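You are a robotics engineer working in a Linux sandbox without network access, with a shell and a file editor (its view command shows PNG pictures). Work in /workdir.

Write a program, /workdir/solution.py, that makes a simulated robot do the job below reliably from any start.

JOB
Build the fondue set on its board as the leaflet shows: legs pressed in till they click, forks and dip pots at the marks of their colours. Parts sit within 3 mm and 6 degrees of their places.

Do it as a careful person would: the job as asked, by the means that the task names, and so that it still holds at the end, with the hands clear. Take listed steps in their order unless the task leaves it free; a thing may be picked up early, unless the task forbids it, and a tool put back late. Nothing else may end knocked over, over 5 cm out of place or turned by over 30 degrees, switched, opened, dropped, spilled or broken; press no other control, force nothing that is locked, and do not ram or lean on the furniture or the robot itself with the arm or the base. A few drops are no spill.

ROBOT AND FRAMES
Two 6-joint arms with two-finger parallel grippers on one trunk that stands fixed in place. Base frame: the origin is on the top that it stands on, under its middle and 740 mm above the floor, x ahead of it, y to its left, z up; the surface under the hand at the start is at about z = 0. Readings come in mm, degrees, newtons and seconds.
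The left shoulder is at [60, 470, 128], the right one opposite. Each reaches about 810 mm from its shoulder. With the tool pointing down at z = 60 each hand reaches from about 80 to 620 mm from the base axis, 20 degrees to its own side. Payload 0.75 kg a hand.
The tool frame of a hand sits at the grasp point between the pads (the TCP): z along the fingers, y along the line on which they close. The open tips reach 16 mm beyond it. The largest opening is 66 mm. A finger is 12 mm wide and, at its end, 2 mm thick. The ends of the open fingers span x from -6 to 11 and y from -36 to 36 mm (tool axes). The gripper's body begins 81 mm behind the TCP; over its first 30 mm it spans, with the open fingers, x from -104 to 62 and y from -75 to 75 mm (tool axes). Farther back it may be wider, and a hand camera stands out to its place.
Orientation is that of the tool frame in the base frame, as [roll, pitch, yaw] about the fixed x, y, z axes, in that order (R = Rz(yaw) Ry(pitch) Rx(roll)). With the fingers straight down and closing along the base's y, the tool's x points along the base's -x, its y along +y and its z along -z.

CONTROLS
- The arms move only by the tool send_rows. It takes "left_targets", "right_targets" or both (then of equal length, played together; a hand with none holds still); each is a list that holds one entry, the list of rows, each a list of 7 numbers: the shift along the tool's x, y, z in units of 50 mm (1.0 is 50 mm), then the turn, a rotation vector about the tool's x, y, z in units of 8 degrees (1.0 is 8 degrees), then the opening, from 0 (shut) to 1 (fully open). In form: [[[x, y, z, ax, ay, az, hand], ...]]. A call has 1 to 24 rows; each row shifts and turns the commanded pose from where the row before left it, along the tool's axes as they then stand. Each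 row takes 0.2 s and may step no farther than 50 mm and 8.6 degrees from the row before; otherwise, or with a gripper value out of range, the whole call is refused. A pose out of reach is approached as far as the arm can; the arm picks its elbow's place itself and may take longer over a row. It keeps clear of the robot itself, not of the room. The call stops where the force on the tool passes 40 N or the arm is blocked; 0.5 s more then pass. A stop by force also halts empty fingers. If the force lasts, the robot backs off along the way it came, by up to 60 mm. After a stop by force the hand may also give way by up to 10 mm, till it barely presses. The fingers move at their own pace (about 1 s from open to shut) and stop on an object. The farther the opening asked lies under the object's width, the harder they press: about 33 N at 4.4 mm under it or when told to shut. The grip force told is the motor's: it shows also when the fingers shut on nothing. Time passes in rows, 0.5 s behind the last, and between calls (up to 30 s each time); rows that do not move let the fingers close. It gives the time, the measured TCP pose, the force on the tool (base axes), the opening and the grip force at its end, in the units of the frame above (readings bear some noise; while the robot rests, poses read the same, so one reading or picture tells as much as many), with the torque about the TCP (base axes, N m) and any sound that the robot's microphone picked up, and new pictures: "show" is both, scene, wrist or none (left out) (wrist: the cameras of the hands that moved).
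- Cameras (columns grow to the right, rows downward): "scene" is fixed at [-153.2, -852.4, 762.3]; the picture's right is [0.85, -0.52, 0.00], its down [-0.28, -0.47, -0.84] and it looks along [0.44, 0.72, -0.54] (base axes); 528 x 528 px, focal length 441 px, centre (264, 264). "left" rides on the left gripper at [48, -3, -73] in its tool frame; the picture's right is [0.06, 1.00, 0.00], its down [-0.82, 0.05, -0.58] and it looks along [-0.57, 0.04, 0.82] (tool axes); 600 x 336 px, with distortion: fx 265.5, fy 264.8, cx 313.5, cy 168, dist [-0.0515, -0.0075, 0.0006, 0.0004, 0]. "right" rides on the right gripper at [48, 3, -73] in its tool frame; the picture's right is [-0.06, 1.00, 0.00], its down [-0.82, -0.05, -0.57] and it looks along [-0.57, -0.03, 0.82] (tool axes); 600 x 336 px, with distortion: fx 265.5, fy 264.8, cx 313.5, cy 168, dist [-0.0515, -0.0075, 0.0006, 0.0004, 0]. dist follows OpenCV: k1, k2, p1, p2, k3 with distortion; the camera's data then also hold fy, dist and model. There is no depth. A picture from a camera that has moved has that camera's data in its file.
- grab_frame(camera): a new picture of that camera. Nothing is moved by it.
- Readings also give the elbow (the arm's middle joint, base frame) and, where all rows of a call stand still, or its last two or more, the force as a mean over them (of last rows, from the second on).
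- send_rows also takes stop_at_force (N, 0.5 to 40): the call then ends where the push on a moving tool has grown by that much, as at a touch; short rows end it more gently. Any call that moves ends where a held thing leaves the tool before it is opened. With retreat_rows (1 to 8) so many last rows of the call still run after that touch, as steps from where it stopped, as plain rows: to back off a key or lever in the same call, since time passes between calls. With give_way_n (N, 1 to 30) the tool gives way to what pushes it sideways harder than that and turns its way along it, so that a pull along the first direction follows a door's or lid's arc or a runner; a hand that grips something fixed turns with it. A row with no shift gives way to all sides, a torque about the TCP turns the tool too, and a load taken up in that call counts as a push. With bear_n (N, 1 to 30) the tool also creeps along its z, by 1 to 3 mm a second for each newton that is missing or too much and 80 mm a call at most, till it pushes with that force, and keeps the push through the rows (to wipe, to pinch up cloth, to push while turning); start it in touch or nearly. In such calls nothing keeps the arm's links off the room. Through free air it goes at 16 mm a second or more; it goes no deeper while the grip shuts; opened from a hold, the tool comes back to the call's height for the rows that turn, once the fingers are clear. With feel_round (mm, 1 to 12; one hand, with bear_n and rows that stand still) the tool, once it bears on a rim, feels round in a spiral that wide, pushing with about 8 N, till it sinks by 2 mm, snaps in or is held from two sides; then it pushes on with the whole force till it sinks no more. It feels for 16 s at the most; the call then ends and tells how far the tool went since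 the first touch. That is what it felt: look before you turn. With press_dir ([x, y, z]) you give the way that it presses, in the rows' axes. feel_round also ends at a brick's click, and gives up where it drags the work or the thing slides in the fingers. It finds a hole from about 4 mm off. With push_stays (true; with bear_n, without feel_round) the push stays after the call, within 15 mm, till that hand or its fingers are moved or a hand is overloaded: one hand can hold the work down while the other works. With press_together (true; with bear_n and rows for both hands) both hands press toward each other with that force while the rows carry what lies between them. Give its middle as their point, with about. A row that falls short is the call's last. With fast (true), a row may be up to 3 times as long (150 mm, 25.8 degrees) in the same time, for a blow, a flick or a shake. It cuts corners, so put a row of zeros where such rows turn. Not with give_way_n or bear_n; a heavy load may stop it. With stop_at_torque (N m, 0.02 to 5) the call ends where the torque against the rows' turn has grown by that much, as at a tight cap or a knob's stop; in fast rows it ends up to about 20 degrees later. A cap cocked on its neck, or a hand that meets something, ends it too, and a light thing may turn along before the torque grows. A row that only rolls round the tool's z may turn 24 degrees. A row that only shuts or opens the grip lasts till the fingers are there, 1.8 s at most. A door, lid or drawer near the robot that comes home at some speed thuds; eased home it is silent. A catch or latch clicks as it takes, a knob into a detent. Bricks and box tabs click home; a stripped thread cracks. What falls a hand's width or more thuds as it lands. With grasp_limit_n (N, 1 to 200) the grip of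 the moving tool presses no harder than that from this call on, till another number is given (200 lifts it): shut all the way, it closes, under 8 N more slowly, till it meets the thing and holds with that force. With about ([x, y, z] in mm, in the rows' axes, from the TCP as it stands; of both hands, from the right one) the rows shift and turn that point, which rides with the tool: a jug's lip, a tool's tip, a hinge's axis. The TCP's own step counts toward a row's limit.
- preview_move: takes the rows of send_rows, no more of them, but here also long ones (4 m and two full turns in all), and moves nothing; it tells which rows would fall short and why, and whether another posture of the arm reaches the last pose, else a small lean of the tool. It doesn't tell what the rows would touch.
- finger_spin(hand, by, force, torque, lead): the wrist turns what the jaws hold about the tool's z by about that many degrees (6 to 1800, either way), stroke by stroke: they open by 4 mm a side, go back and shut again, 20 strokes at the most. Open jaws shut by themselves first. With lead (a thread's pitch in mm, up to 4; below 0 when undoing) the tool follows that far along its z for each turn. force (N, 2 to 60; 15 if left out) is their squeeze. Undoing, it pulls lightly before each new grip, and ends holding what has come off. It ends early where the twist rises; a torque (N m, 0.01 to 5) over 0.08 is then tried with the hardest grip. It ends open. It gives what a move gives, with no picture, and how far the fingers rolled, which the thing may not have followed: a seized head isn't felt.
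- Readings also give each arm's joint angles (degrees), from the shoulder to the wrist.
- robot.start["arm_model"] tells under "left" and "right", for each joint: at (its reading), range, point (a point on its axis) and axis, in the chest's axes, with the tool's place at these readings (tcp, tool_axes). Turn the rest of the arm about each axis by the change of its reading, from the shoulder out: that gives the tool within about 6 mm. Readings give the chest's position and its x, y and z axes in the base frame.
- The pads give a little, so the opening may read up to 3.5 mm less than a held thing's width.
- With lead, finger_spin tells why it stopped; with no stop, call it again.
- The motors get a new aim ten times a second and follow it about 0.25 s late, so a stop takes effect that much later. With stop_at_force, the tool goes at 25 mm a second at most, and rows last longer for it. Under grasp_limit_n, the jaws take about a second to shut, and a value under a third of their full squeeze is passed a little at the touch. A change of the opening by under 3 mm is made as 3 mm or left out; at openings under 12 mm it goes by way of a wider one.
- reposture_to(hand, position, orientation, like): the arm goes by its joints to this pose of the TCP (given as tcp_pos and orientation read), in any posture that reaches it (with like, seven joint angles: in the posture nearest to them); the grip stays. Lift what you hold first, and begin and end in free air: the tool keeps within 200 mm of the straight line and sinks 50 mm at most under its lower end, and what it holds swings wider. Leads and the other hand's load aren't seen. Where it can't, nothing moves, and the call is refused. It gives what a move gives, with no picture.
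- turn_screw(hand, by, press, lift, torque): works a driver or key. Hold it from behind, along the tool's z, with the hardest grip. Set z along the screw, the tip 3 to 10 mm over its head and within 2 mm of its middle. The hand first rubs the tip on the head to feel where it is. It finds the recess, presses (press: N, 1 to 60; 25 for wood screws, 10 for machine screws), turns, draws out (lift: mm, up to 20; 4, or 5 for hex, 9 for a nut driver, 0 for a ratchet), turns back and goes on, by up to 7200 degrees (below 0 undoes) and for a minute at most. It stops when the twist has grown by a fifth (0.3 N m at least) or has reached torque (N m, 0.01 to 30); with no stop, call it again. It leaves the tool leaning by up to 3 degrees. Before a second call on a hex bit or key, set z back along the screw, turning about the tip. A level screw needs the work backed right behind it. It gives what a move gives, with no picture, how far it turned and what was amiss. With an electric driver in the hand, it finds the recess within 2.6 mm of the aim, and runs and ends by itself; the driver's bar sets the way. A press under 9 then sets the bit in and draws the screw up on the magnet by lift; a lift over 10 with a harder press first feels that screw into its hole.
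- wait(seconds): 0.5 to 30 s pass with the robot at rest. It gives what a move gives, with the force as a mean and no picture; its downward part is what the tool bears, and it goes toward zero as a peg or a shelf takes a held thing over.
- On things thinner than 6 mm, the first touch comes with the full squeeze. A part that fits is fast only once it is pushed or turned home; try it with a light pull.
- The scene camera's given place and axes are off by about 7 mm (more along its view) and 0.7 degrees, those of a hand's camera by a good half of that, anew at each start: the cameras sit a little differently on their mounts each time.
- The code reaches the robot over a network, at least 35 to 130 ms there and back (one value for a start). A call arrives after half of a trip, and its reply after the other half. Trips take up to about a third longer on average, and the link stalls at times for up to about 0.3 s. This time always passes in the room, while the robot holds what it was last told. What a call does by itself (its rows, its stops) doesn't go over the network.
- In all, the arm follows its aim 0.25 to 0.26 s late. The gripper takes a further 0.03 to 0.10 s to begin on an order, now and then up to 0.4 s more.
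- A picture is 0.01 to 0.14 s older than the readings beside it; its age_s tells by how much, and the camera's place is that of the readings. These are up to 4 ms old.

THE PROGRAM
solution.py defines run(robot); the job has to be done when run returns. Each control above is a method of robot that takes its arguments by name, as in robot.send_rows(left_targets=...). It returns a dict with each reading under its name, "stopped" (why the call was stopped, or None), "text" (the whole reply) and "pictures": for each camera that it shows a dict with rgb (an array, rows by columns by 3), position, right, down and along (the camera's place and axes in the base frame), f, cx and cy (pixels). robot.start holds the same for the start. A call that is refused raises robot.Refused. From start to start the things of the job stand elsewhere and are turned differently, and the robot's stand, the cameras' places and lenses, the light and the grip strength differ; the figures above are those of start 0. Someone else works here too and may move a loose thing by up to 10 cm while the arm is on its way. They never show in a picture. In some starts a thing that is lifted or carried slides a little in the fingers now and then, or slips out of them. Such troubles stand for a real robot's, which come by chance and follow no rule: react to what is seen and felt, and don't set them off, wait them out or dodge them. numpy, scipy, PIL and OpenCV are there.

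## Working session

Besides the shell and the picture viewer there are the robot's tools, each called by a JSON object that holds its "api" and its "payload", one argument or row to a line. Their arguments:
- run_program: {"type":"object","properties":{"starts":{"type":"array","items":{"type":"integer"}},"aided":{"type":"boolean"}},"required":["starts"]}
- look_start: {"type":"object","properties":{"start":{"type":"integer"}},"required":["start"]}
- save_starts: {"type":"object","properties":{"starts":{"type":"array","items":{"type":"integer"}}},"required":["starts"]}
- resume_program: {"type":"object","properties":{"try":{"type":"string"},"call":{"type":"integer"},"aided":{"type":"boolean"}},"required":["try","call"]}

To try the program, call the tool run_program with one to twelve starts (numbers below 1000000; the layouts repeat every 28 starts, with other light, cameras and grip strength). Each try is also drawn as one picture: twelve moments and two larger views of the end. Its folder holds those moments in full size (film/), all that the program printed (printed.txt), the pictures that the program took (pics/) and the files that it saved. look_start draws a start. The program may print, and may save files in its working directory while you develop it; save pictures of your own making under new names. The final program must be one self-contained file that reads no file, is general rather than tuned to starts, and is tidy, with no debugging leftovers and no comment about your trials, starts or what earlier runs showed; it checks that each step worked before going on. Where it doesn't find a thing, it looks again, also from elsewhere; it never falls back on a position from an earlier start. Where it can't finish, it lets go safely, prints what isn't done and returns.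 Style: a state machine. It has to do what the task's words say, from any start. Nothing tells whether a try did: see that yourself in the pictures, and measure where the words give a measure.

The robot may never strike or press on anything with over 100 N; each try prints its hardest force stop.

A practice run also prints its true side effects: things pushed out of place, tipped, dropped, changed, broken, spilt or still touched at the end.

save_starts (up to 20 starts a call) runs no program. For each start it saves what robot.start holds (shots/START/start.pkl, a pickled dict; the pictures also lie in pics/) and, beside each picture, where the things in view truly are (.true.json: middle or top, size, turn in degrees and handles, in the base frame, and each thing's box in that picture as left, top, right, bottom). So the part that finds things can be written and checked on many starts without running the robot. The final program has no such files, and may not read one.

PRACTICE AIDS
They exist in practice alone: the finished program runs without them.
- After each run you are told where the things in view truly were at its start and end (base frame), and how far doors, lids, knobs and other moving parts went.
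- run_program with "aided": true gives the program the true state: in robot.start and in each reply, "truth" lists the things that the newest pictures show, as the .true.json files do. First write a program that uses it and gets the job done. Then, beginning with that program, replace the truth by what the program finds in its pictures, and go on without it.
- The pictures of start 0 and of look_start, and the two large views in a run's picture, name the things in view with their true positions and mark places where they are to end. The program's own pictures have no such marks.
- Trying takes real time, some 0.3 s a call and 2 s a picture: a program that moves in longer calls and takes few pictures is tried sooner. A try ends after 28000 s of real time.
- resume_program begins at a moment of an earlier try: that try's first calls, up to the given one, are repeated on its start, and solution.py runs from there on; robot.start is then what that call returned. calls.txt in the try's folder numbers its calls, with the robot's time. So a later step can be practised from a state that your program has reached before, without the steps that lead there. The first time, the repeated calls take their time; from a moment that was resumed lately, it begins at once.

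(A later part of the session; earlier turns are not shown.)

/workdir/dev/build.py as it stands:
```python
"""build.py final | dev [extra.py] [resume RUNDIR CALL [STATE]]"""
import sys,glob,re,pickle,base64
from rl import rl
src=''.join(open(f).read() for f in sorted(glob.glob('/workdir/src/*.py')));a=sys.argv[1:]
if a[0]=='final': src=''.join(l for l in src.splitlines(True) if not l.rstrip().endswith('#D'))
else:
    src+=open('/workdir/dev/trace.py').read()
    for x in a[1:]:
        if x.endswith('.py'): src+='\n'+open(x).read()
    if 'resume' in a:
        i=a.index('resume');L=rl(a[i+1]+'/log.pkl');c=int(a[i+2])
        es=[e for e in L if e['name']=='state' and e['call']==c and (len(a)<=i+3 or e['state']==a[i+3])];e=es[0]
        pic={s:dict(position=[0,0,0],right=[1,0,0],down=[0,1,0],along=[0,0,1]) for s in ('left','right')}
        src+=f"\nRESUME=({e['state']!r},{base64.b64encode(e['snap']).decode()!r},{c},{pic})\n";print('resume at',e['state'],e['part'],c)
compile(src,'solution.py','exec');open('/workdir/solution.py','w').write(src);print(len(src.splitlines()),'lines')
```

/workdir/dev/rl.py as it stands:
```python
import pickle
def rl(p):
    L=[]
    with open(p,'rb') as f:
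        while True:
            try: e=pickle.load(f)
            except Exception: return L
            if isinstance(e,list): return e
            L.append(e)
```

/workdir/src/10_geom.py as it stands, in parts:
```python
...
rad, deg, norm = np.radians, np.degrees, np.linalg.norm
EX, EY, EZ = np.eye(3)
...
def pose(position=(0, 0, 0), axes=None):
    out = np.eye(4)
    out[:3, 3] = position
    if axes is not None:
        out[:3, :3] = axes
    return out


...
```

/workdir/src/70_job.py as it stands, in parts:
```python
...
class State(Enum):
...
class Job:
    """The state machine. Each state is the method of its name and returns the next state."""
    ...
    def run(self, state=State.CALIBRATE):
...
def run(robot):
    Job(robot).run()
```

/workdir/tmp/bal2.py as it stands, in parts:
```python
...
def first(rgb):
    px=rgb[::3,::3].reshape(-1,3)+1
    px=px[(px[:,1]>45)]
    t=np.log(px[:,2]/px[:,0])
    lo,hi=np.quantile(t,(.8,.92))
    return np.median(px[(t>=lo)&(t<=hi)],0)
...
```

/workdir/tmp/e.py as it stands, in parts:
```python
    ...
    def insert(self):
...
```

```bash
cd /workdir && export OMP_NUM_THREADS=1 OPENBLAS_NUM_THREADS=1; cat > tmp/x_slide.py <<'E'
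def experiment(job):
    plain = job.grasp; first = [True]
    def grasp():
        if not first[0]: return plain()
        job.transfer.grasp = pose(6 * EZ) @ job.transfer.grasp
        state = plain()
        if state is State.LIFT:
            first[0] = False; job.held = pose(-6 * EZ) @ job.held
        return state
    job.grasp = grasp
    choose = job.choose
    job.choose = lambda: None if job.part.placed else choose()
    job.run(State[RESUME[0]])
E
grep -h "took=True" runs/0[234]*/trace.txt | sed 's/.*slid=\[//; s/\].*//' | awk '{printf "%.0f ", $3}' | fold -w 160; echo; python3 dev/build.py dev tmp/x_slide.py resume runs/041_start239 277 APPROACH
```

```text
-1 -1 -0 -0 -1 5 -0 -0 -0 2 0 1 8 0 2 0 1 -1 -1 1 -0 -1 -1 -1 1 -1 1 3 0 -0 -0 -0 -0 -1 -1 3 0 -3 -2 -1 -0 3 -0 2 -2 -2 -2 -2 -2 -4 -1 2 -0 0 -1 1 1 1 -1 -3 3 -
1 -0 1 -1 1 4 -2 0 1 -2 -1 -1 -1 1 0 -1 4 3 1 -1 -1 -1 1 -1 -0 -0 -0 3 11 -1 1 3 -1 -1 -1 7 4 -2 3 2 1 -1 1 -1 -1 1 -2 -2 -3 0 -0 -0 -1 -1 -0 -0 -3 -0 2 5 2 1 -
0 0 -1 -0 -1 -1 -0 5 1 3 -1 -1 2 -4 0 0 -1 1 -1 -1 4 -7 6 -2 2 -1 -1 2 -4 4 -3 3 -4 4 -6 6 -1 -0 -1 1 2 -1 -1 -2 0 -2 -1 -1 -1 -0 1 1 -0 -1 -1 2 1 -0 1 -4 -0 -1
 -0 -1 1 -1 21 1 -1 2 -0 0 -2 -0 5 0 -1 -1 -0 -1 0 -1 -0 -0 1 -0 -1 -0 -0 -1 1 -0 0 -0 -1 7 -0 -1 -1 2 0 -0 -1 -0 -0 -1 -1 -0 -1 2 -0 1 -0 -0 8 2 -1 -6 0 -2 2 -
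0 -2 -1 1 0 -1 -1 1 7 -0 -0 -0 2 -2 -0 -0 0 0 -0 -1 1 2 -1 1 -0 0 12 3 -2 1 1 2 4 -4 0 -2 1 2 -0 2 -0 -0 0 -1 2 1 -1 1 -0 -0 1 -1 -1 -3 -0 4 4 2 0 2 -1 -2 1 -1 
-1 -0 -3 1 -1 2 1 1 -0 0 -1 1 1 -1 -0 -1 -0 0 3 0 3 2 -5 -11 5 2 2 1 -0 0 -0 -0 -0 -1 -2 14 2 2 3 2 -0 1 0 -0 -0 0 2 3 -1 -0 1 -1 -2 1 -1 -1 -1 -1 -0 2 -0 -1 1 
1 -0 -0 -1 1 0 -0 -1 -1 1 -1 -1 3 11 1 1 2 -1 0 -0 2 0 -1 -0 -0 -0 -0 -0 -0 -0 -1 -0 2 -2 2 1 -1 1 -1 1 -1 2 -0 -1 -1 0 3 1 -8 3 -2 1 -0 1 2 -5 -2 2 -1 2 -4 4 -
2 5 -3 -2 -1 1 -1 -1 -2 -3 -1 1 -0 1 6 -0 -2 0 3 12 12 -1 -5 0 1 1 1 1 3 -1 -3 0 -1 -2 -0 -0 -0 -0 0 -2 2 1 -0 6 11 8 2 2 -0 10 -0 -1 2 -0 2 -1 -1 7 0 0 2 -1 -2
 1 -0 -2 -0 0 8 -0 -1 -0 -0 -1 3 2 4 1 -1 -1 -0 -0 1 0 -1 3 -1 2 0 -1 0 -1 -2 1 0 5 15 6 16 2 -0 2 -0 -0 2 -1 1 5 8 -1 0 -0 -0 -0 -0 0 0 -1 2 2 2 6 -2 -2 0 -1 2
 1 
resume at APPROACH trivet ring 277
1975 lines
```

{"api": "resume_program", "payload": {
  "try": "041_start239",
  "call": 277,
  "aided": true
}}

```text
start 239: the program ran to its end; ended at 488 s after 0 calls; force stops 0; side effects: none; picture: runs/042_start239/film.png
truly, at the start (base frame, mm): red fondue fork middle [287.0, 646.0, 106.0], turned -70.0 degrees; yellow fondue fork middle [320.0, 700.0, 106.0], turned -70.0 degrees; green fondue fork middle [334.0, 663.0, 106.0], turned -70.0 degrees; blue fondue fork middle [226.0, 666.0, 106.0], turned -70.0 degrees; white fondue fork middle [240.0, 629.0, 106.0], turned -70.0 degrees; purple fondue fork middle [273.0, 683.0, 106.0], turned -70.0 degrees; trivet ring middle [323.0, 458.0, 21.0], turned -93.0 degrees; spirit burner middle [492.0, 292.0, 18.0], turned -111.0 degrees; brass snuffer middle [493.0, 602.0, 12.0], turned -161.0 degrees; fondue pot middle [205.0, -318.0, 32.0], turned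 -178.0 degrees; fondue pot lid middle [583.0, -261.0, 20.0], turned -178.0 degrees; green dip pot middle [366.0, -187.0, 19.0], turned -55.0 degrees; yellow dip pot middle [153.0, -73.0, 19.0], turned -180.0 degrees; blue dip pot middle [252.0, -151.0, 19.0], turned 38.0 degrees; burner stand leg middle [246.0, 584.0, 53.0], turned -70.0 degrees; burner stand leg middle [302.0, 604.0, 53.0], turned -70.0 degrees
truly, at the end (base frame, mm): red fondue fork middle [287.0, 646.0, 106.0], turned -70.0 degrees; green fondue fork middle [334.0, 663.0, 106.0], turned -70.0 degrees; blue fondue fork middle [226.0, 666.0, 106.0], turned -70.0 degrees; white fondue fork middle [240.0, 629.0, 106.0], turned -70.0 degrees; purple fondue fork middle [273.0, 683.0, 106.0], turned -70.0 degrees; trivet ring middle [323.0, 458.0, 21.0], turned -93.0 degrees; spirit burner middle [320.0, 149.0, 29.0], turned -17.0 degrees; brass snuffer middle [321.0, 150.0, 52.0], turned 124.0 degrees; fondue pot middle [205.0, -318.0, 32.0], turned -178.0 degrees; fondue pot lid middle [583.0, -261.0, 20.0], turned -178.0 degrees; green dip pot middle [366.0, -187.0, 19.0], turned -55.0 degrees; yellow dip pot middle [153.0, -73.0, 19.0], turned -180.0 degrees; blue dip pot middle [252.0, -151.0, 19.0], turned 38.0 degrees; burner stand leg middle [287.0, 207.0, 56.0], turned -131.0 degrees; burner stand leg middle [287.0, 93.0, 56.0], turned 118.0 degrees; burner stand leg middle [386.0, 150.0, 56.0], turned 169.0 degrees
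ck (most recent call last):
  File "solution.py", line 1951, in run
    job = Job.__new__(Job); st = dict(robot.start); r.start = dict(st, pictures=RESUME[3]); Job.__init__(job, r); _restore(job, _b64.b64decode(RESUME[1])); _CALLS[0] = RESUME[2]
                                                                                            ~~~~~~~~~~~~^^^^^^^^
  File "solution.py", line 1436, in __init__
    self.arms = [Arm(robot, "left"), Arm(robot, "right")]
                 ~~~^^^^^^^^^^^^^^^
  File "solution.py", line 724, in __init__
    self.first_gains = self.gains = rough_gains(robot.start["pictures"][side])
                                    ~~~~~~~~~~~^^^^^^^^^^^^^^^^^^^^^^^^^^^^^^^
  File "solution.py", line 221, in rough_gains
    pixels = cv2.blur(np.asarray(picture["rgb"], np.float32), (5, 5)).reshape(-1, 3) + 1
                                 ~~~~~~~^^^^^^^
KeyError: 'rgb'
```

```bash
cd /workdir && export OMP_NUM_THREADS=1 OPENBLAS_NUM_THREADS=1 && sed -i "s/r.start = dict(st, pictures=RESUME\[3\])/r.start = dict(st, pictures={s: dict(p, rgb=np.full((20, 20, 3), 99)) for s, p in RESUME[3].items()})/" dev/trace.py && python3 dev/build.py dev tmp/x_slide.py resume runs/041_start239 277 APPROACH; for r in runs/024_* runs/027_* runs/031_* runs/037_* runs/041_*; do awk -v R=${r#runs/} '/===== GRASP/{if(n>2)print R,part,n"/"m":",s; part=$5" "$6; n=0;m=0; s=""} / held /{m++} /took=True/{n++; match($0,/slid=\[[^]]*\]/); split(substr($0,RSTART+6,RLENGTH-7),a," "); s=s sprintf(" %.0f",a[3])}' $r/trace.txt; done | sed 's/ cpu//' | cut -c1-110
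```

```text
resume at APPROACH trivet ring 277
1975 lines
024_start75 leg 3 3/8:  12 3 -2
024_start76 purple fork 3/18:  1 -1 1
024_start77 purple fork 3/62:  4 2 0
027_start82 purple fork 3/18:  1 1 -0
027_start83 trivet ring 3/14:  1 -1 -1
031_start200 blue fork 3/16:  -8 3 -2
031_start201 pot 9/27:  -5 -2 2 -1 2 -4 4 -2 5
031_start201 blue fork 3/10:  -1 -2 -3
037_start1002 purple fork 3/11:  0 -1 -2
037_start1032 trivet ring 3/7:  7 0 0
037_start1032 green fork 3/13:  0 8 -0
037_start1034 green dip 3/13:  1 -1 -1
```

{"api": "resume_program", "payload": {
  "try": "041_start239",
  "call": 277,
  "aided": true
}}

```text
start 239: the program ran to its end; ended at 488 s after 0 calls; force stops 0; side effects: none; picture: runs/043_start239/film.png
truly, at the start (base frame, mm): red fondue fork middle [287.0, 646.0, 106.0], turned -70.0 degrees; yellow fondue fork middle [320.0, 700.0, 106.0], turned -70.0 degrees; green fondue fork middle [334.0, 663.0, 106.0], turned -70.0 degrees; blue fondue fork middle [226.0, 666.0, 106.0], turned -70.0 degrees; white fondue fork middle [240.0, 629.0, 106.0], turned -70.0 degrees; purple fondue fork middle [273.0, 683.0, 106.0], turned -70.0 degrees; trivet ring middle [323.0, 458.0, 21.0], turned -93.0 degrees; spirit burner middle [492.0, 292.0, 18.0], turned -111.0 degrees; brass snuffer middle [493.0, 602.0, 12.0], turned -161.0 degrees; fondue pot middle [205.0, -318.0, 32.0], turned -178.0 degrees; fondue pot lid middle [583.0, -261.0, 20.0], turned -178.0 degrees; green dip pot middle [366.0, -187.0, 19.0], turned -55.0 degrees; yellow dip pot middle [153.0, -73.0, 19.0], turned -180.0 degrees; blue dip pot middle [252.0, -151.0, 19.0], turned 38.0 degrees; burner stand leg middle [246.0, 584.0, 53.0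], turned -70.0 degrees; burner stand leg middle [302.0, 604.0, 53.0], turned -70.0 degrees
truly, at the end (base frame, mm): red fondue fork middle [287.0, 646.0, 106.0], turned -70.0 degrees; green fondue fork middle [334.0, 663.0, 106.0], turned -70.0 degrees; blue fondue fork middle [226.0, 666.0, 106.0], turned -70.0 degrees; white fondue fork middle [240.0, 629.0, 106.0], turned -70.0 degrees; purple fondue fork middle [273.0, 683.0, 106.0], turned -70.0 degrees; trivet ring middle [323.0, 458.0, 21.0], turned -93.0 degrees; spirit burner middle [320.0, 149.0, 29.0], turned -17.0 degrees; brass snuffer middle [321.0, 150.0, 52.0], turned 124.0 degrees; fondue pot middle [205.0, -318.0, 32.0], turned -178.0 degrees; fondue pot lid middle [583.0, -261.0, 20.0], turned -178.0 degrees; green dip pot middle [366.0, -187.0, 19.0], turned -55.0 degrees; yellow dip pot middle [153.0, -73.0, 19.0], turned -180.0 degrees; blue dip pot middle [252.0, -151.0, 19.0], turned 38.0 degrees; burner stand leg middle [287.0, 207.0, 56.0], turned -131.0 degrees; burner stand leg middle [287.0, 93.0, 56.0], turned 118.0 degrees; burner stand leg middle [386.0, 150.0, 56.0], turned 169.0 degrees
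t recent call last):
  File "solution.py", line 1952, in run
    if 'experiment' in globals(): experiment(job)
                                  ~~~~~~~~~~^^^^^
  File "solution.py", line 1973, in experiment
    job.run(State[RESUME[0]])
    ~~~~~~~^^^^^^^^^^^^^^^^^^
  File "solution.py", line 1445, in run
    trace("state", None, state=state, job=self)  #D
    ~~~~~^^^^^^^^^^^^^^^^^^^^^^^^^^^^^^^^^^^^^^
  File "solution.py", line 1923, in trace
    job = k.pop('job'); e['snap'] = _snap(job); k['state'] = k['state'].name; txt = f"===== {k['state']} {getattr(getattr(job, 'part', None), 'name', '')} cpu {_tm.process_time():.0f}"; e['part'] = getattr(getattr(job, 'part', None), 'name', '')
                                    ~~~~~^^^^^
  File "solution.py", line 1908, in _snap
    return _pk.dumps(d)
           ~~~~~~~~~^^^
AttributeError: Can't get local object 'experiment.<locals>.grasp'
```

```bash
cd /workdir && export OMP_NUM_THREADS=1 OPENBLAS_NUM_THREADS=1 && grep -H " jam " runs/0[1234]*/trace.txt | grep -v fork | sed 's/runs.//; s/.trace.txt.* jam part=/ /' | awk '{k=$1" "$2; m[k]=$NF} END{for(k in m)print k,m[k]}' | sort | tr '\n' ';'; echo; sed -n 140,165p src/50_plan.py; cat > tmp/x_slide.py <<'E'
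_plain, _choose, _N = Job.grasp, Job.choose, dict(todo=[6, 6, 5, 7, 6], armed=True)
def _grasp(job):
    if not _N['armed']: return _plain(job)
    d = _N['todo'][0]; old = job.transfer.grasp
    job.transfer.grasp = pose(d * EZ) @ old
    state = _plain(job); job.transfer.grasp = old
    if state is State.LIFT:
        _N['armed'] = False; _N['todo'].pop(0); job.held = pose(-d * EZ) @ job.held
    return state
def _next(job):
    if job.part.placed:
        if not _N['todo']: return None
        job.part.placed, job.part.failures, job.part.moves, _N['armed'] = False, 0, 0, True
    return _choose(job)
Job.grasp, Job.choose = _grasp, _next
E
python3 dev/build.py dev tmp/x_slide.py resume runs/041_start239 277 APPROACH
```

```text
021_start62 green jams=1;021_start62 leg jams=1;021_start62 trivet jams=1;022_start62 leg jams=1;024_start77 leg jams=2;027_start105 leg jams=1;027_start83 trivet jams=1;027_start88 leg jams=1;028_start79 trivet jams=2;031_start201 pot jams=4;031_start202 blue jams=1;037_start1034 green jams=1;
    options = [(best_transfer(kind, picks[arm], seats[arm], seat_turns), arm, part.seat, True) for arm in arms]
    if min(option[0][0] for option in options) > 10:
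        for giver, taker in (arms, arms[::-1]):
            if np.isinf(picks[giver].min() + seats[taker].min()):
                continue
            rests = sorted(resting_places(part, solids),
                           key=lambda rest: max(norm(rest[:2, 3] - arm.base[:2, 3]) for arm in arms))
            for rest in rests[:10]:
                given, taken = (grasp_costs(arm, kind, rest, solids) for arm in (giver, taker))
                for steps in range(count if kind.turns < count else 1):
                    first = best_transfer(kind, picks[giver], given, [steps] if kind.turns < count else range(count))
                    second = best_transfer(kind, np.roll(taken, -steps, 1), seats[taker], seat_turns)
                    turned = rest @ upright(0, 0, 0, HEADINGS[steps])
                    if np.isfinite(first[0] + second[0]) and (
                            kind is not POT or stands_free(kind.solids, turned, solids)):
                        options.append(((first[0] + second[0] + 6, *first[1:]), giver, rest, False))
    (cost, style, angle, steps), arm, goal, final = min(options, key=lambda option: option[0][0])
    trace("plan", arm, part=part.name, cost=cost, style=grasp_styles(kind)[style], angle=15 * angle, steps=steps, goal=goal[:3, 3], final=final)  #D
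    if np.isinf(cost):
        return plan_transfer(arms, replace(part, kind=LYING_RING), solids) if kind is RING else None
    grasp = grasp_pose(kind, HEADINGS[angle], *grasp_styles(kind)[style])
    return Transfer(arm, grasp, part.frame, goal @ upright(0, 0, 0, HEADINGS[steps]), final)


def plan_path(arm, goal, gap, solids, load=None):
    """Corners of a path in joint angles with room on all sides; less is asked near its ends."""
resume at APPROACH trivet ring 277
1977 lines
```

{"api": "resume_program", "payload": {
  "try": "041_start239",
  "call": 277,
  "aided": true
}}

```text
start 239: the program ran to its end; ended at 712 s after 149 calls; force stops 0; side effects: none; picture: runs/044_start239/film.png
truly, at the start (base frame, mm): red fondue fork middle [287.0, 646.0, 106.0], turned -70.0 degrees; yellow fondue fork middle [320.0, 700.0, 106.0], turned -70.0 degrees; green fondue fork middle [334.0, 663.0, 106.0], turned -70.0 degrees; blue fondue fork middle [226.0, 666.0, 106.0], turned -70.0 degrees; white fondue fork middle [240.0, 629.0, 106.0], turned -70.0 degrees; purple fondue fork middle [273.0, 683.0, 106.0], turned -70.0 degrees; trivet ring middle [323.0, 458.0, 21.0], turned -93.0 degrees; spirit burner middle [492.0, 292.0, 18.0], turned -111.0 degrees; brass snuffer middle [493.0, 602.0, 12.0], turned -161.0 degrees; fondue pot middle [205.0, -318.0, 32.0], turned -178.0 degrees; fondue pot lid middle [583.0, -261.0, 20.0], turned -178.0 degrees; green dip pot middle [366.0, -187.0, 19.0], turned -55.0 degrees; yellow dip pot middle [153.0, -73.0, 19.0], turned -180.0 degrees; blue dip pot middle [252.0, -151.0, 19.0], turned 38.0 degrees; burner stand leg middle [246.0, 584.0, 53.0], turned -70.0 degrees; burner stand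 leg middle [302.0, 604.0, 53.0], turned -70.0 degrees
truly, at the end (base frame, mm): red fondue fork middle [287.0, 646.0, 106.0], turned -70.0 degrees; blue fondue fork middle [226.0, 666.0, 106.0], turned -70.0 degrees; white fondue fork middle [240.0, 629.0, 106.0], turned -70.0 degrees; trivet ring middle [321.0, 150.0, 96.0], turned 150.0 degrees; spirit burner middle [321.0, 149.0, 29.0], turned -17.0 degrees; brass snuffer middle [322.0, 150.0, 52.0], turned 124.0 degrees; fondue pot middle [205.0, -318.0, 32.0], turned -178.0 degrees; fondue pot lid middle [583.0, -261.0, 20.0], turned -178.0 degrees; green dip pot middle [366.0, -187.0, 19.0], turned -55.0 degrees; yellow dip pot middle [153.0, -73.0, 19.0], turned -180.0 degrees; blue dip pot middle [252.0, -151.0, 19.0], turned 38.0 degrees; burner stand leg middle [287.0, 207.0, 56.0], turned -131.0 degrees; burner stand leg middle [287.0, 93.0, 56.0], turned 118.0 degrees; burner stand leg middle [386.0, 150.0, 56.0], turned 169.0 degrees; fondue board middle [320.0, 150.0, 66.0], turned -90.0 degrees; ring rest middle [323.0, 458.0, 9.0], turned -93.0 degrees
Stopped in LIFT: stopped in row 5 (left hand): the held thing left the tool; the commanded pose is now the measured one
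Trouble with the trivet ring: stopped.
Stopped in LIFT: stopped in row 6 (left hand): the held thing left the tool; the commanded pose is now the measured one
Trouble with the trivet ring: stopped.
```

```bash
cd /workdir && cp tmp/final_v3.py solution.py; grep "GRASP\| held \|aligned\|lowered\| jam \|verify\|halt" runs/044_start239/trace.txt | sed 's/view=[0-9]*//; s/change=\[[^]]*\]//; s/ at=.*//; s/reason=.*//' | cut -c1-150 | tr -s ' ' | awk '/ held /&&/took=False/{next} {print}' | head -70
```

```text
281 498 ===== GRASP trivet ring cpu 1
291 509 l held slid=[ 0. -0.06 6.13 0.07 -0.28 -0.05] scores=[ 2.85 61.96 0.04 0.81] took=True
296 520 l aligned miss=[-0.62 -0.54 12.19]
298 522 l aligned miss=[-0.54 0.81 13.44]
300 525 l aligned miss=[ 1.54 1.41 14.14]
302 528 l aligned miss=[-1.32 -1.69 13.93]
304 531 l aligned miss=[-0.25 2.4 13.19]
306 534 l aligned miss=[ 0.49 -1.12 13.91]
308 537 l aligned miss=[ 0.85 1.51 13.6 ]
310 539 l lowered miss=[ 0.31 -0.65 0.52]
313 544 verify part=trivet ring miss=[-0.32 -0.17 -0.6 0.13 -0.08 -1.49] heard=[]
315 548 ===== GRASP trivet ring cpu 5
323 556 l send {'rows': 6, 'options': {}} stopped in row 5 (left hand): the held thing left the tool; the commanded pose is now the measured one ['sto
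324 557 halt 
336 588 ===== GRASP trivet ring cpu 10
345 596 l held slid=[-0.04 -0.01 5.5 0.3 -0.15 -0.06] scores=[ 8.5 87.95 0.1 0.89] took=True
349 601 l aligned miss=[-0.97 -0.71 12.29]
351 604 l aligned miss=[-0.91 -0.39 13.53]
353 606 l aligned miss=[-0.48 -0.79 14.91]
355 609 l aligned miss=[-0.43 0.41 13.25]
357 612 l lowered miss=[-0.32 0.01 0.01]
360 616 verify part=trivet ring miss=[-0.36 -0.06 -0.44 -0.15 0.08 1.89] heard=[]
362 620 ===== GRASP trivet ring cpu 14
371 630 l send {'rows': 6, 'options': {}} stopped in row 6 (left hand): the held thing left the tool; the commanded pose is now the measured one ['sto
372 631 halt 
384 661 ===== GRASP trivet ring cpu 19
393 669 l held slid=[ 2.17 -0.09 3.56 1.75 4.34 -1.61] scores=[ 8.34 40.54 0.13 0.57] took=True
395 671 l held slid=[ 1.01 -0.16 -0.78 0.66 1.3 -0.88] scores=[41.2 55.54 0.57 0.84] took=True
397 674 l aligned miss=[-0.74 0.48 13.28]
399 677 l aligned miss=[-0.05 -0.43 13.94]
401 680 l held slid=[ 0.26 -0.02 0.12 0.04 0.58 -0.01] scores=[45.43 53.16 0.76 0.82] took=True
401 680 l lowered miss=[0.2 0.27 0.24]
404 684 verify part=trivet ring miss=[ 0.15 0.07 -0.3 -0.09 0.07 -1.57] heard=[]
406 688 ===== GRASP trivet ring cpu 22
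415 697 l held slid=[ 0.16 0. 6.1 0.16 -0.01 -0.03] scores=[ 9.95 88.16 0.11 0.89] took=True
419 702 l aligned miss=[ 0.14 -1.05 13.22]
421 704 l aligned miss=[-0.3 -0.4 13.81]
423 707 l lowered miss=[-0.04 0.29 -0.1 ]
426 712 verify part=trivet ring miss=[-0.1 0.36 -0.39 -0.1 0.13 1.77] heard=[]
```

```bash
cd /workdir && export OMP_NUM_THREADS=1 OPENBLAS_NUM_THREADS=1; sed -n '/^294 /,/^310 /p' runs/044_start239/trace.txt | grep "follow\|correct" | sed 's/ F \[.*//; s/drift.*//' | cut -c1-130 | tr -s ' '; cat > tmp/osc.py <<'E'
import sys;sys.path.insert(0,'/workdir/dev')
from lib import *
S=[]
for r in sorted(glob.glob('runs/037_*')+glob.glob('runs/027_*')+glob.glob('runs/031_*')+glob.glob('runs/024_*')+glob.glob('runs/04[14]_*')):
    L=rl(r+'/log.pkl');cur=None
    for e in L:
        if e['name']=='state':
            cur=[] if e['state']=='ALIGN' else None
            if cur is not None: S.append(cur)
        if cur is not None and e['name']=='follow': f=e
        if cur is not None and e['name']=='aligned': cur.append(np.r_[deg(f['at']-f['q']),e['miss'][:2],f['way'],f['moved']])
pickle.dump(S,open('tmp/osc.pkl','wb'))
print(len(S),np.bincount([len(s) for s in S]))
for k in range(6):
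    A=np.array([s[k] for s in S if len(s)>k+1]);B=np.array([s[k+1] for s in S if len(s)>k+1])
    print(k,len(A),'rms miss',np.sqrt((A[:,6:8]**2).sum(1).mean()).round(2),'->',np.sqrt((B[:,6:8]**2).sum(1).mean()).round(2),'slope by joint',(A[:,:6]*B[:,:6]).sum(0)/(A[:,:6]**2).sum(0),'rms',np.sqrt((B[:,:6]**2).mean(0)))
E
python3 tmp/osc.py
```

```text
294 517 l correct v5 m53 s0.95 [ 0.1 -0.14 -0.03 -0.02 0.02 -0.09] 
295 520 l follow [ 33.54 50.63 124.43] dq [ 0.03 -0.15 -0.14 0.07 0.17 0.1 ] way +++.-.
296 520 l correct v6 m27 s0.84 [-0.14 -0.33 -0.15 -0.06 0.05 0.11] 
297 522 l follow [ 33.52 51.55 125.37] dq [-0.12 -0.04 -0.11 0.18 -0.06 -0.1 ] way .++.-+
298 522 l correct v7 m33 s0.89 [ 0.24 -0.14 0.18 -0.05 -0.02 0.06] 
299 525 l follow [ 35.55 51.98 126.72] dq [-0.12 0. 0.1 -0.32 -0.01 0.06] way .+++-.
300 525 l correct v8 m36 s0.86 [0.14 0.28 0.14 0.05 0. 0.02] 
301 528 l follow [ 33.35 48.97 125.79] dq [ 0.09 -0.19 0.19 0.35 -0.03 -0.18] way .++--+
302 528 l correct v9 m29 s0.94 [-0.03 -0.11 0.01 -0.01 0.03 0.02] 
303 531 l follow [ 33.94 52.97 126.03] dq [-0.07 0.18 -0.28 -0.31 0. -0.39] way .+++-.
304 531 l correct v10 m33 s0.82 [-0.09 0.11 -0.16 0.04 0.05 0.07] 
305 534 l follow [ 34.03 50.29 125.81] dq [-0.02 0.07 -0.17 0.15 0.36 0.34] way .++---
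306 534 l correct v11 m31 s0.91 [ 0.16 -0.35 0.05 -0.07 -0.03 0.03] 
307 537 l follow [ 34.9 52.15 126.12] dq [-0.07 -0.08 0.1 -0.31 -0.19 -0.02] way .+++-+
308 537 l correct v12 m39 s0.93 [ 0.12 -0.01 -0.05 0.02 -0.02 0.01] 
309 539 l follow [ 34.55 50.08 112.57] dq [-0.04 -0.09 0.22 0.14 -0.04 -0.04] way .++--.
310 539 l correct v13 m12 s0.86 [-0.14 -0.05 -0.03 0.01 0.02 -0.01] 
738 [  0 158 185 152  85  67  33  58]
0 580 rms miss 1.61 -> 1.4 slope by joint [-0.14  0.02 -0.17 -0.39 -0.29 -0.39] rms [0.14 0.22 0.33 0.2  0.28 0.26]
1 395 rms miss 1.66 -> 1.42 slope by joint [-0.23 -0.24 -0.18 -0.5  -0.15 -0.41] rms [0.15 0.22 0.33 0.21 0.26 0.25]
2 243 rms miss 1.75 -> 1.5 slope by joint [-0.25 -0.33 -0.19 -0.58 -0.29 -0.35] rms [0.15 0.24 0.38 0.23 0.29 0.25]
3 158 rms miss 1.79 -> 1.42 slope by joint [-0.43 -0.23 -0.16 -0.53 -0.28 -0.6 ] rms [0.14 0.19 0.31 0.22 0.24 0.25]
4 91 rms miss 1.78 -> 1.67 slope by joint [-0.45 -0.4  -0.2  -0.81 -0.26 -0.54] rms [0.16 0.22 0.41 0.29 0.31 0.27]
5 58 rms miss 1.98 -> 1.82 slope by joint [-0.51 -0.44 -0.43 -0.54 -0.4  -0.41] rms [0.15 0.23 0.43 0.25 0.32 0.27]
```

```bash
cd /workdir && cmp solution.py tmp/final_v3.py && echo same && wc -l src/*.py && ls runs | tail -30
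```

```text
same
  143 src/10_geom.py
  270 src/20_vision.py
  277 src/30_models.py
  303 src/40_arm.py
  227 src/50_plan.py
  166 src/60_scene.py
  500 src/70_job.py
 1886 total
037_start1049
037_start213
038_start216
038_start217
038_start218
038_start219
038_start220
038_start221
038_start222
038_start223
039_start224
039_start225
039_start226
039_start227
039_start228
039_start229
039_start230
039_start231
040_start232
040_start233
040_start234
040_start235
040_start236
040_start237
040_start238
040_start239
041_start239
042_start239
043_start239
044_start239
```

```bash
cd /workdir && cat src/40_arm.py
```

```text
# ---------------------------------------------------------------- one arm

JOINT_NOISE = rad([0.04, 0.04, 0.04, 0.08, 0.08, 0.08])
JOINT_DRIFT = rad([0.12, 0.12, 0.12, 0.3, 0.3, 0.3])
LEAST_STEP = rad(0.15)
STIFFNESS = 1000 * np.array([100, 206, 330, 100, 120, 30])   # N mm per radian
HARDEST_PUSH = 35.0


class Halted(Exception):
    """A move didn't run to its end."""


class OutOfReach(Halted):
    """The arm can't get there, though it has touched nothing."""


class Arm:
    """Moves by joint angles, making up for friction, and knows where its tool truly is."""

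    def __init__(self, robot, side):
        self.robot, self.side = robot, side
        self.shoulder = pose(np.add(robot.start["chest position"], (60, 470 if side == "left" else -470, 0)))
        self.base = shifted(self.shoulder, -300 * EX)
        self.offsets, self.drift = np.zeros((2, 6))
        self.doubt = np.diag(JOINT_DRIFT ** 2)
        self.heard = []
        self.read(robot.start)
        self.aim, self.wanted, self.looked_from = np.tile(self.q, (3, 1))
        self.way, self.extra_lag, self.lesson = np.ones(6, int), np.zeros((2, 6)), 0
        self.opening = FULL_GAP
        self.first_gains = self.gains = rough_gains(robot.start["pictures"][side])
        self.told_mount = inverse(forward(self.q)[0]) @ self.told_eye(robot.start["pictures"][side])
        self.mount, self.told_changes = self.told_mount, []

    def told_eye(self, picture):
        axes = Rotation.from_matrix(np.column_stack([picture[key] for key in ("right", "down", "along")]))
        return inverse(self.shoulder) @ pose(picture["position"], axes.as_matrix())

    def read(self, reply):
        self.reply = reply
        q = rad(np.delete(self.reading("joint angles"), 2)) * ((-1, 1, 1, -1, 1, -1) if self.side == "left" else 1)
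        tool, jacobian = forward(q)
        miss = self.reading("tcp_pos") - (self.shoulder @ tool)[:3, 3]
        self.q = q + np.linalg.lstsq(jacobian[:3], miss, rcond=0.05)[0]
        self.gap = float(self.reading("finger_gap"))
        self.heard += [line for line in reply["text"].splitlines() if line.startswith("heard")]

    def reading(self, name):
        return np.array(self.reply[f"{self.side}_{name}"], float)

    def tool_at(self, q):
        return self.base @ forward(q + self.offsets + self.drift)[0]

    @property
    def tool(self):
        return self.tool_at(self.q)

    @property
    def solids(self):
        """A box round the arm as it stands."""
        plane = self.base @ upright(0, 0, 0, self.q[0])
        reach, _, height = apply(inverse(plane), self.tool[:3, 3])
        return carried([box(-150, reach + 105, -85, 85, height - 25, 400)], plane)

    def joints_for(self, tool):
        return backward(inverse(self.base) @ tool) - self.offsets - self.drift

    def jacobian(self, point=(0, 0, 0)):
        """In the board's axes, for a point that rides with the tool."""
        jacobian = np.kron(np.eye(2), self.base[:3, :3]) @ forward(self.q + self.offsets + self.drift)[1]
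        jacobian[:3] += np.cross(jacobian[3:].T, self.tool[:3, :3] @ point).T
        return jacobian

    def lag(self, q):
        """How far the aim has to lie beyond q for each joint to get there in its present way."""
        sag = 0.005 * max(wrist_radius(q), 150)
        usual = rad([[-0.08, -sag, -0.8, -0.12, -0.15, -0.12], [0.08, -0.1, -0.3, 0.12, 0.15, 0.12]])
        return (usual + self.extra_lag)[self.way, np.arange(6)]

    def send(self, rows):
        """Plays rows of shift (mm), turn (radians) and the present opening."""
        for first in range(0, len(rows), 24):
            scaled = [[*(row[:3] / 50).tolist(), *(deg(row[3:]) / 8).tolist(), self.opening / FULL_GAP]
                      for row in rows[first:first + 24]]
            self.read(self.robot.send_rows(**{f"{self.side}_targets": [scaled]}))
            trace("send", self, rows=len(scaled), options={})  #D
            if self.reply["stopped"]:
                reason = self.reply["stopped"]
                self.retake_aim()
                raise Halted(reason)

    def retake_aim(self):
        """Puts the commanded pose where the arm is, so that it is known again."""
        position, orientation = self.reading("tcp_pos"), self.reading("orientation")
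        with suppress(self.robot.Refused):
            self.read(self.robot.reposture_to(hand=self.side, position=position.tolist(),
                                              orientation=orientation.tolist(),
                                              like=self.reading("joint angles").tolist()))
        axes = Rotation.from_euler("xyz", orientation, degrees=True).as_matrix()
        self.aim, self.lesson = backward(inverse(self.shoulder) @ pose(position, axes)), 0
        trace("retake", self)  #D

    def follow(self, path, free=True):
        """Runs through joint angles, one row each. What is missed in free air is made up next time."""
        missed = np.clip(self.wanted - self.q, -0.03, 0.03)
        self.extra_lag = np.clip(self.extra_lag + self.lesson * missed, -0.05, 0.05)
        at, run, rows = self.q.copy(), np.zeros(6), []
        for goal, ahead in zip(path, [*path[1:], path[-1]]):
            moving = abs(ahead - at) > LEAST_STEP
            way = np.where(moving, ahead > at, self.way)
            run = run * (way == self.way) + moving * abs(ahead - at)
            self.way, at = way, np.where(moving, ahead, at)
            aim = goal + self.lag(goal)
            rows += rows_between(self.aim, aim)
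            self.aim = aim
        self.wanted = path[-1]
        self.lesson = free * (run > rad(0.8)) * np.where(self.way == [[0], [1]], 0.5, 0.25)
        self.send(rows + [np.zeros(6)] * 2)
        trace("follow", self, at=self.wanted, moved=run > 0, free=free)  #D
        if free and abs(self.wanted - self.q).max() > rad(4):
            self.retake_aim()
            raise OutOfReach("the arm fell short")

    def sweep(self, corners):
        """Runs smoothly through joint angles that may lie far apart."""
        dense = np.vstack([np.linspace(a, b, 12, endpoint=False) for a, b in zip([self.q, *corners], corners)]
                          + [corners[-1]])
        tools = [forward(q)[0] for q in dense]
        steps = [twist_between(a, b) for a, b in zip(tools, tools[1:])]
        rows = np.cumsum([0] + [max(norm(step[:3]) / 32, deg(norm(step[3:])) / 6, deg(abs(change).max()) / 7, 1e-6)
                                for step, change in zip(steps, np.diff(dense, axis=0))])
        count = int(rows[-1]) + 4
        pace = np.minimum(np.minimum(np.arange(1, count + 1), np.arange(count, 0, -1)), 4)
        marks = np.cumsum(pace) / pace.sum() * rows[-1]
        self.follow(np.column_stack([np.interp(marks, rows, angles) for angles in dense.T]))

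    def line(self, start, goal, step):
        twist = twist_between(start, goal)
        count = int(max(norm(twist[:3]) / step, deg(norm(twist[3:])) / 3)) + 1
        return [self.joints_for(nudged(start, share * twist)) for share in np.linspace(0, 1, count + 1)]

    def straight(self, goal, step=8.0, free=True):
        """Moves the tool along a line, `step` mm a row."""
        self.follow(self.line(self.tool, goal, step), free)

    def run_up(self, goal, back):
        """Comes to a pose from some way back. The joints stick on short moves, but repeat such a run well."""
        start = shifted(goal, back)
        self.follow(self.line(self.tool, start, 8) + self.line(start, goal, 6))
        self.lesson = 0.6

    def steer(self, aim):
        rows, self.aim = rows_between(self.aim, aim), aim
        self.send([row / 2 for row in rows for _ in range(2)] + [np.zeros(6)] * 2)

    @property
    def clicked(self):
        return any("snap" in line or "click" in line for line in self.heard)

    def press_down(self):
        """Presses ever harder till it clicks, and eases off. Each joint is loaded by its share, so that
        the tool keeps its place."""
        start, resting, jacobian = self.tool, self.aim, self.jacobian()
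        for _ in range(16):
            astray = twist_between(start, self.tool)
            trace("push", self, astray=astray * np.r_[1, 1, 1, 57.3, 57.3, 57.3], f=self.reading("force"), gap=self.gap)  #D
            if self.clicked or astray[2] < -9 or norm(self.reading("force")) > HARDEST_PUSH:
                break
            astray[2] = 0
            self.steer(self.aim - 3 * jacobian[2] / STIFFNESS - 0.5 * np.linalg.solve(jacobian, astray))
        self.steer(resting)
        self.lesson = 0

    def grip(self, opening):
        if opening != self.opening:
            self.opening = float(opening)
            self.send([np.zeros(6)] * 3)

    def look(self):
        """Takes a picture. The camera's pose that comes with it is the finest reading of the joints."""
        picture = self.robot.grab_frame(camera=self.side)["pictures"][self.side]
        eye = self.told_eye(picture)
        self.told_changes.append(twist_between(self.told_mount, inverse(forward(self.q)[0]) @ eye))
        self.q = backward(eye @ inverse(nudged(self.told_mount, np.median(self.told_changes, 0))))
        view = View(picture, self.tool @ self.mount, self.first_gains, self.gains)
        self.gains = view.gains
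        view.hidden = view.cover([apply(self.tool, hull) for hull in finger_hulls(self.gap)], 3)
        trace("look", self, view=view, pic=picture)  #D
        return view

    def correct(self, view, solids):
        """Takes up what the board, if it is in view, tells about the joints' present errors."""
        kept = np.exp(-norm(self.q - self.looked_from) / 0.7)
        self.drift, self.looked_from = kept * self.drift, self.q.copy()
        self.doubt = kept ** 2 * self.doubt + np.diag((1 - kept ** 2) * JOINT_DRIFT ** 2 + JOINT_NOISE ** 2)
        view.eye, jacobian, tool = self.tool @ self.mount, self.jacobian(), self.tool
        prior = jacobian @ self.doubt @ jacobian.T + spread(0.1, 0.1, 0.1, 0.02, 0.02, 0.02)
        fit = fit_outline(board_sights(view, solids), pose(), prior, tool[:3, 3], (6, 4, 2.5, 2))
        trace("correct", self, view=view, fit=fit, tool=tool)  #D
        if fit.matched > 15 and fit.share > 0.45:
            gain = self.doubt @ jacobian.T @ np.linalg.inv(prior)
            self.drift += gain @ twist_between(tool, inverse(fit.frame) @ tool)
            self.doubt -= gain @ (prior - fit.covariance) @ gain.T
            view.eye = self.tool @ self.mount


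def rows_between(start, end):
    """Rows that take the commanded pose from one set of joint angles to the next."""
    before, after = forward(start)[0], forward(end)[0]
    step = twist_between(pose(), inverse(before) @ after)
    if norm(step[:3]) < 48 and norm(step[3:]) < rad(8.4):
        return [step]
    return rows_between(start, (start + end) / 2) + rows_between((start + end) / 2, end)


def board_sights(view, solids):
    """The board's and the bridge's edges, each with a mask of what may stand before them."""
    solids = [solid for solid in solids if solid is not BOARD[0]]
    above = [solid for solid in solids if solid.top > BRIDGE_TOP + 1]
    return [(view, view.cover([solid.surface(20) for solid in some]), edges)
            for some, edges in ((solids, BOARD_EDGES), (above, BRIDGE_EDGES))]


# ---------------------------------------------------------------- calibration

class Calibration:
    """Finds an arm's place, its joints' offsets and its camera's seat from pictures of the board."""

    def __init__(self, arm):
        self.arm, self.shots, self.sightings = arm, [], []
        view = arm.look()
        tool = arm.tool
        fit = fit_outline([(view, 0 * view.hidden, finger_edges(arm.gap))], tool, spread(5, 5, 5, 0.3, 0.3, 0.3),
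                          view.eye[:3, 3], (32, 24, 16, 10, 6, 3, 2))
        self.mount_doubt = np.full(3, 4.0)
        if fit.share > 0.5:
            arm.mount, self.mount_doubt = inverse(fit.frame) @ view.eye, np.full(3, 1.0)
        trace("fingers", arm, view=view, fit=fit)  #D
        self.first_base, self.first_mount, self.unknowns = arm.base, arm.mount, np.zeros(17)

    def model(self, unknowns):
        return (nudged(self.first_base, unknowns[:6]), np.r_[0, unknowns[6:11]],
                nudged(self.first_mount, unknowns[11:]))

    def eye(self, unknowns, q):
        base, offsets, mount = self.model(unknowns)
        return base @ forward(q + offsets)[0] @ mount

    def add(self):
        """Takes a picture and uses it if it shows the board. Tells whether it did."""
        view = self.arm.look()
        self.shots.append((self.arm.q, view))
        places = places_around((0, 0), 56 if self.sightings else (120, 320), 4, rad(np.arange(-12, 13, 3)))
        guesses = [pose()] * bool(self.sightings)
        for signs in (BRIDGE_SIGNS, DIP_MARK_SIGNS):
            guesses += [frame for score, frame in best_places(signs, [(view, view.hidden)], places) if score > 0.3]
        found = self.sight(self.arm.q, view, guesses, (16, 12, 9, 6, 4, 2.5, 2))
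        if found:
            self.solve()
        return found

    def sight(self, q, view, guesses, windows):
        eye, fits = view.eye, []
        for guess in guesses:
            view.eye = inverse(guess) @ eye
            fit = fit_outline(board_sights(view, BOARD), pose(), spread(15, 15, 15, 4, 4, 4), view.eye[:3, 3], windows)
            fits.append((fit, inverse(fit.frame) @ view.eye))
        fit, view.eye = max(fits, key=lambda entry: entry[0].matched, default=(None, eye))
        trace("sight", self.arm, view=view, fit=fit)  #D
        if fit is None or fit.matched < 100 or fit.share < 0.6:
            return False
        self.sightings.append((q, view.eye, fit.covariance))
        return True

    def solve(self):
        whitening = []
        for q, eye, covariance in self.sightings:
            slopes = np.column_stack([twist_between(self.eye(self.unknowns, q), self.eye(self.unknowns, q + change))
                                      for change in np.diag(JOINT_NOISE)])
            whitening.append(np.linalg.inv(np.linalg.cholesky(2 * covariance + slopes @ slopes.T)))
        doubts = np.r_[1e3, 1e3, 2, rad([0.4, 0.4, 8, 0.3, 0.3, 4, 4, 4]), self.mount_doubt, rad([0.4, 0.4, 0.4])]

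        def misses(unknowns):
            return np.concatenate([unknowns / doubts] + [weights @ twist_between(self.eye(unknowns, q), eye)
                                                         for weights, (q, eye, _) in zip(whitening, self.sightings)])
        scales = np.minimum(doubts, 10)
        self.unknowns = least_squares(misses, self.unknowns, x_scale=scales, loss="soft_l1", f_scale=2).x
        self.arm.base, self.arm.offsets, self.arm.mount = self.model(self.unknowns)
        trace("calib", self.arm, x=self.unknowns, res=misses(self.unknowns))  #D

    def finish(self):
        """Measures all pictures anew from the model so far, and gives them with their final poses."""
        self.sightings = []
        for q, view in self.shots:
            view.eye = self.eye(self.unknowns, q)
            self.sight(q, view, [pose()], (6, 4, 2.5, 2))
        self.solve()
        for q, view in self.shots:
            view.eye = self.eye(self.unknowns, q)
        return [view for _, view in self.shots]
```

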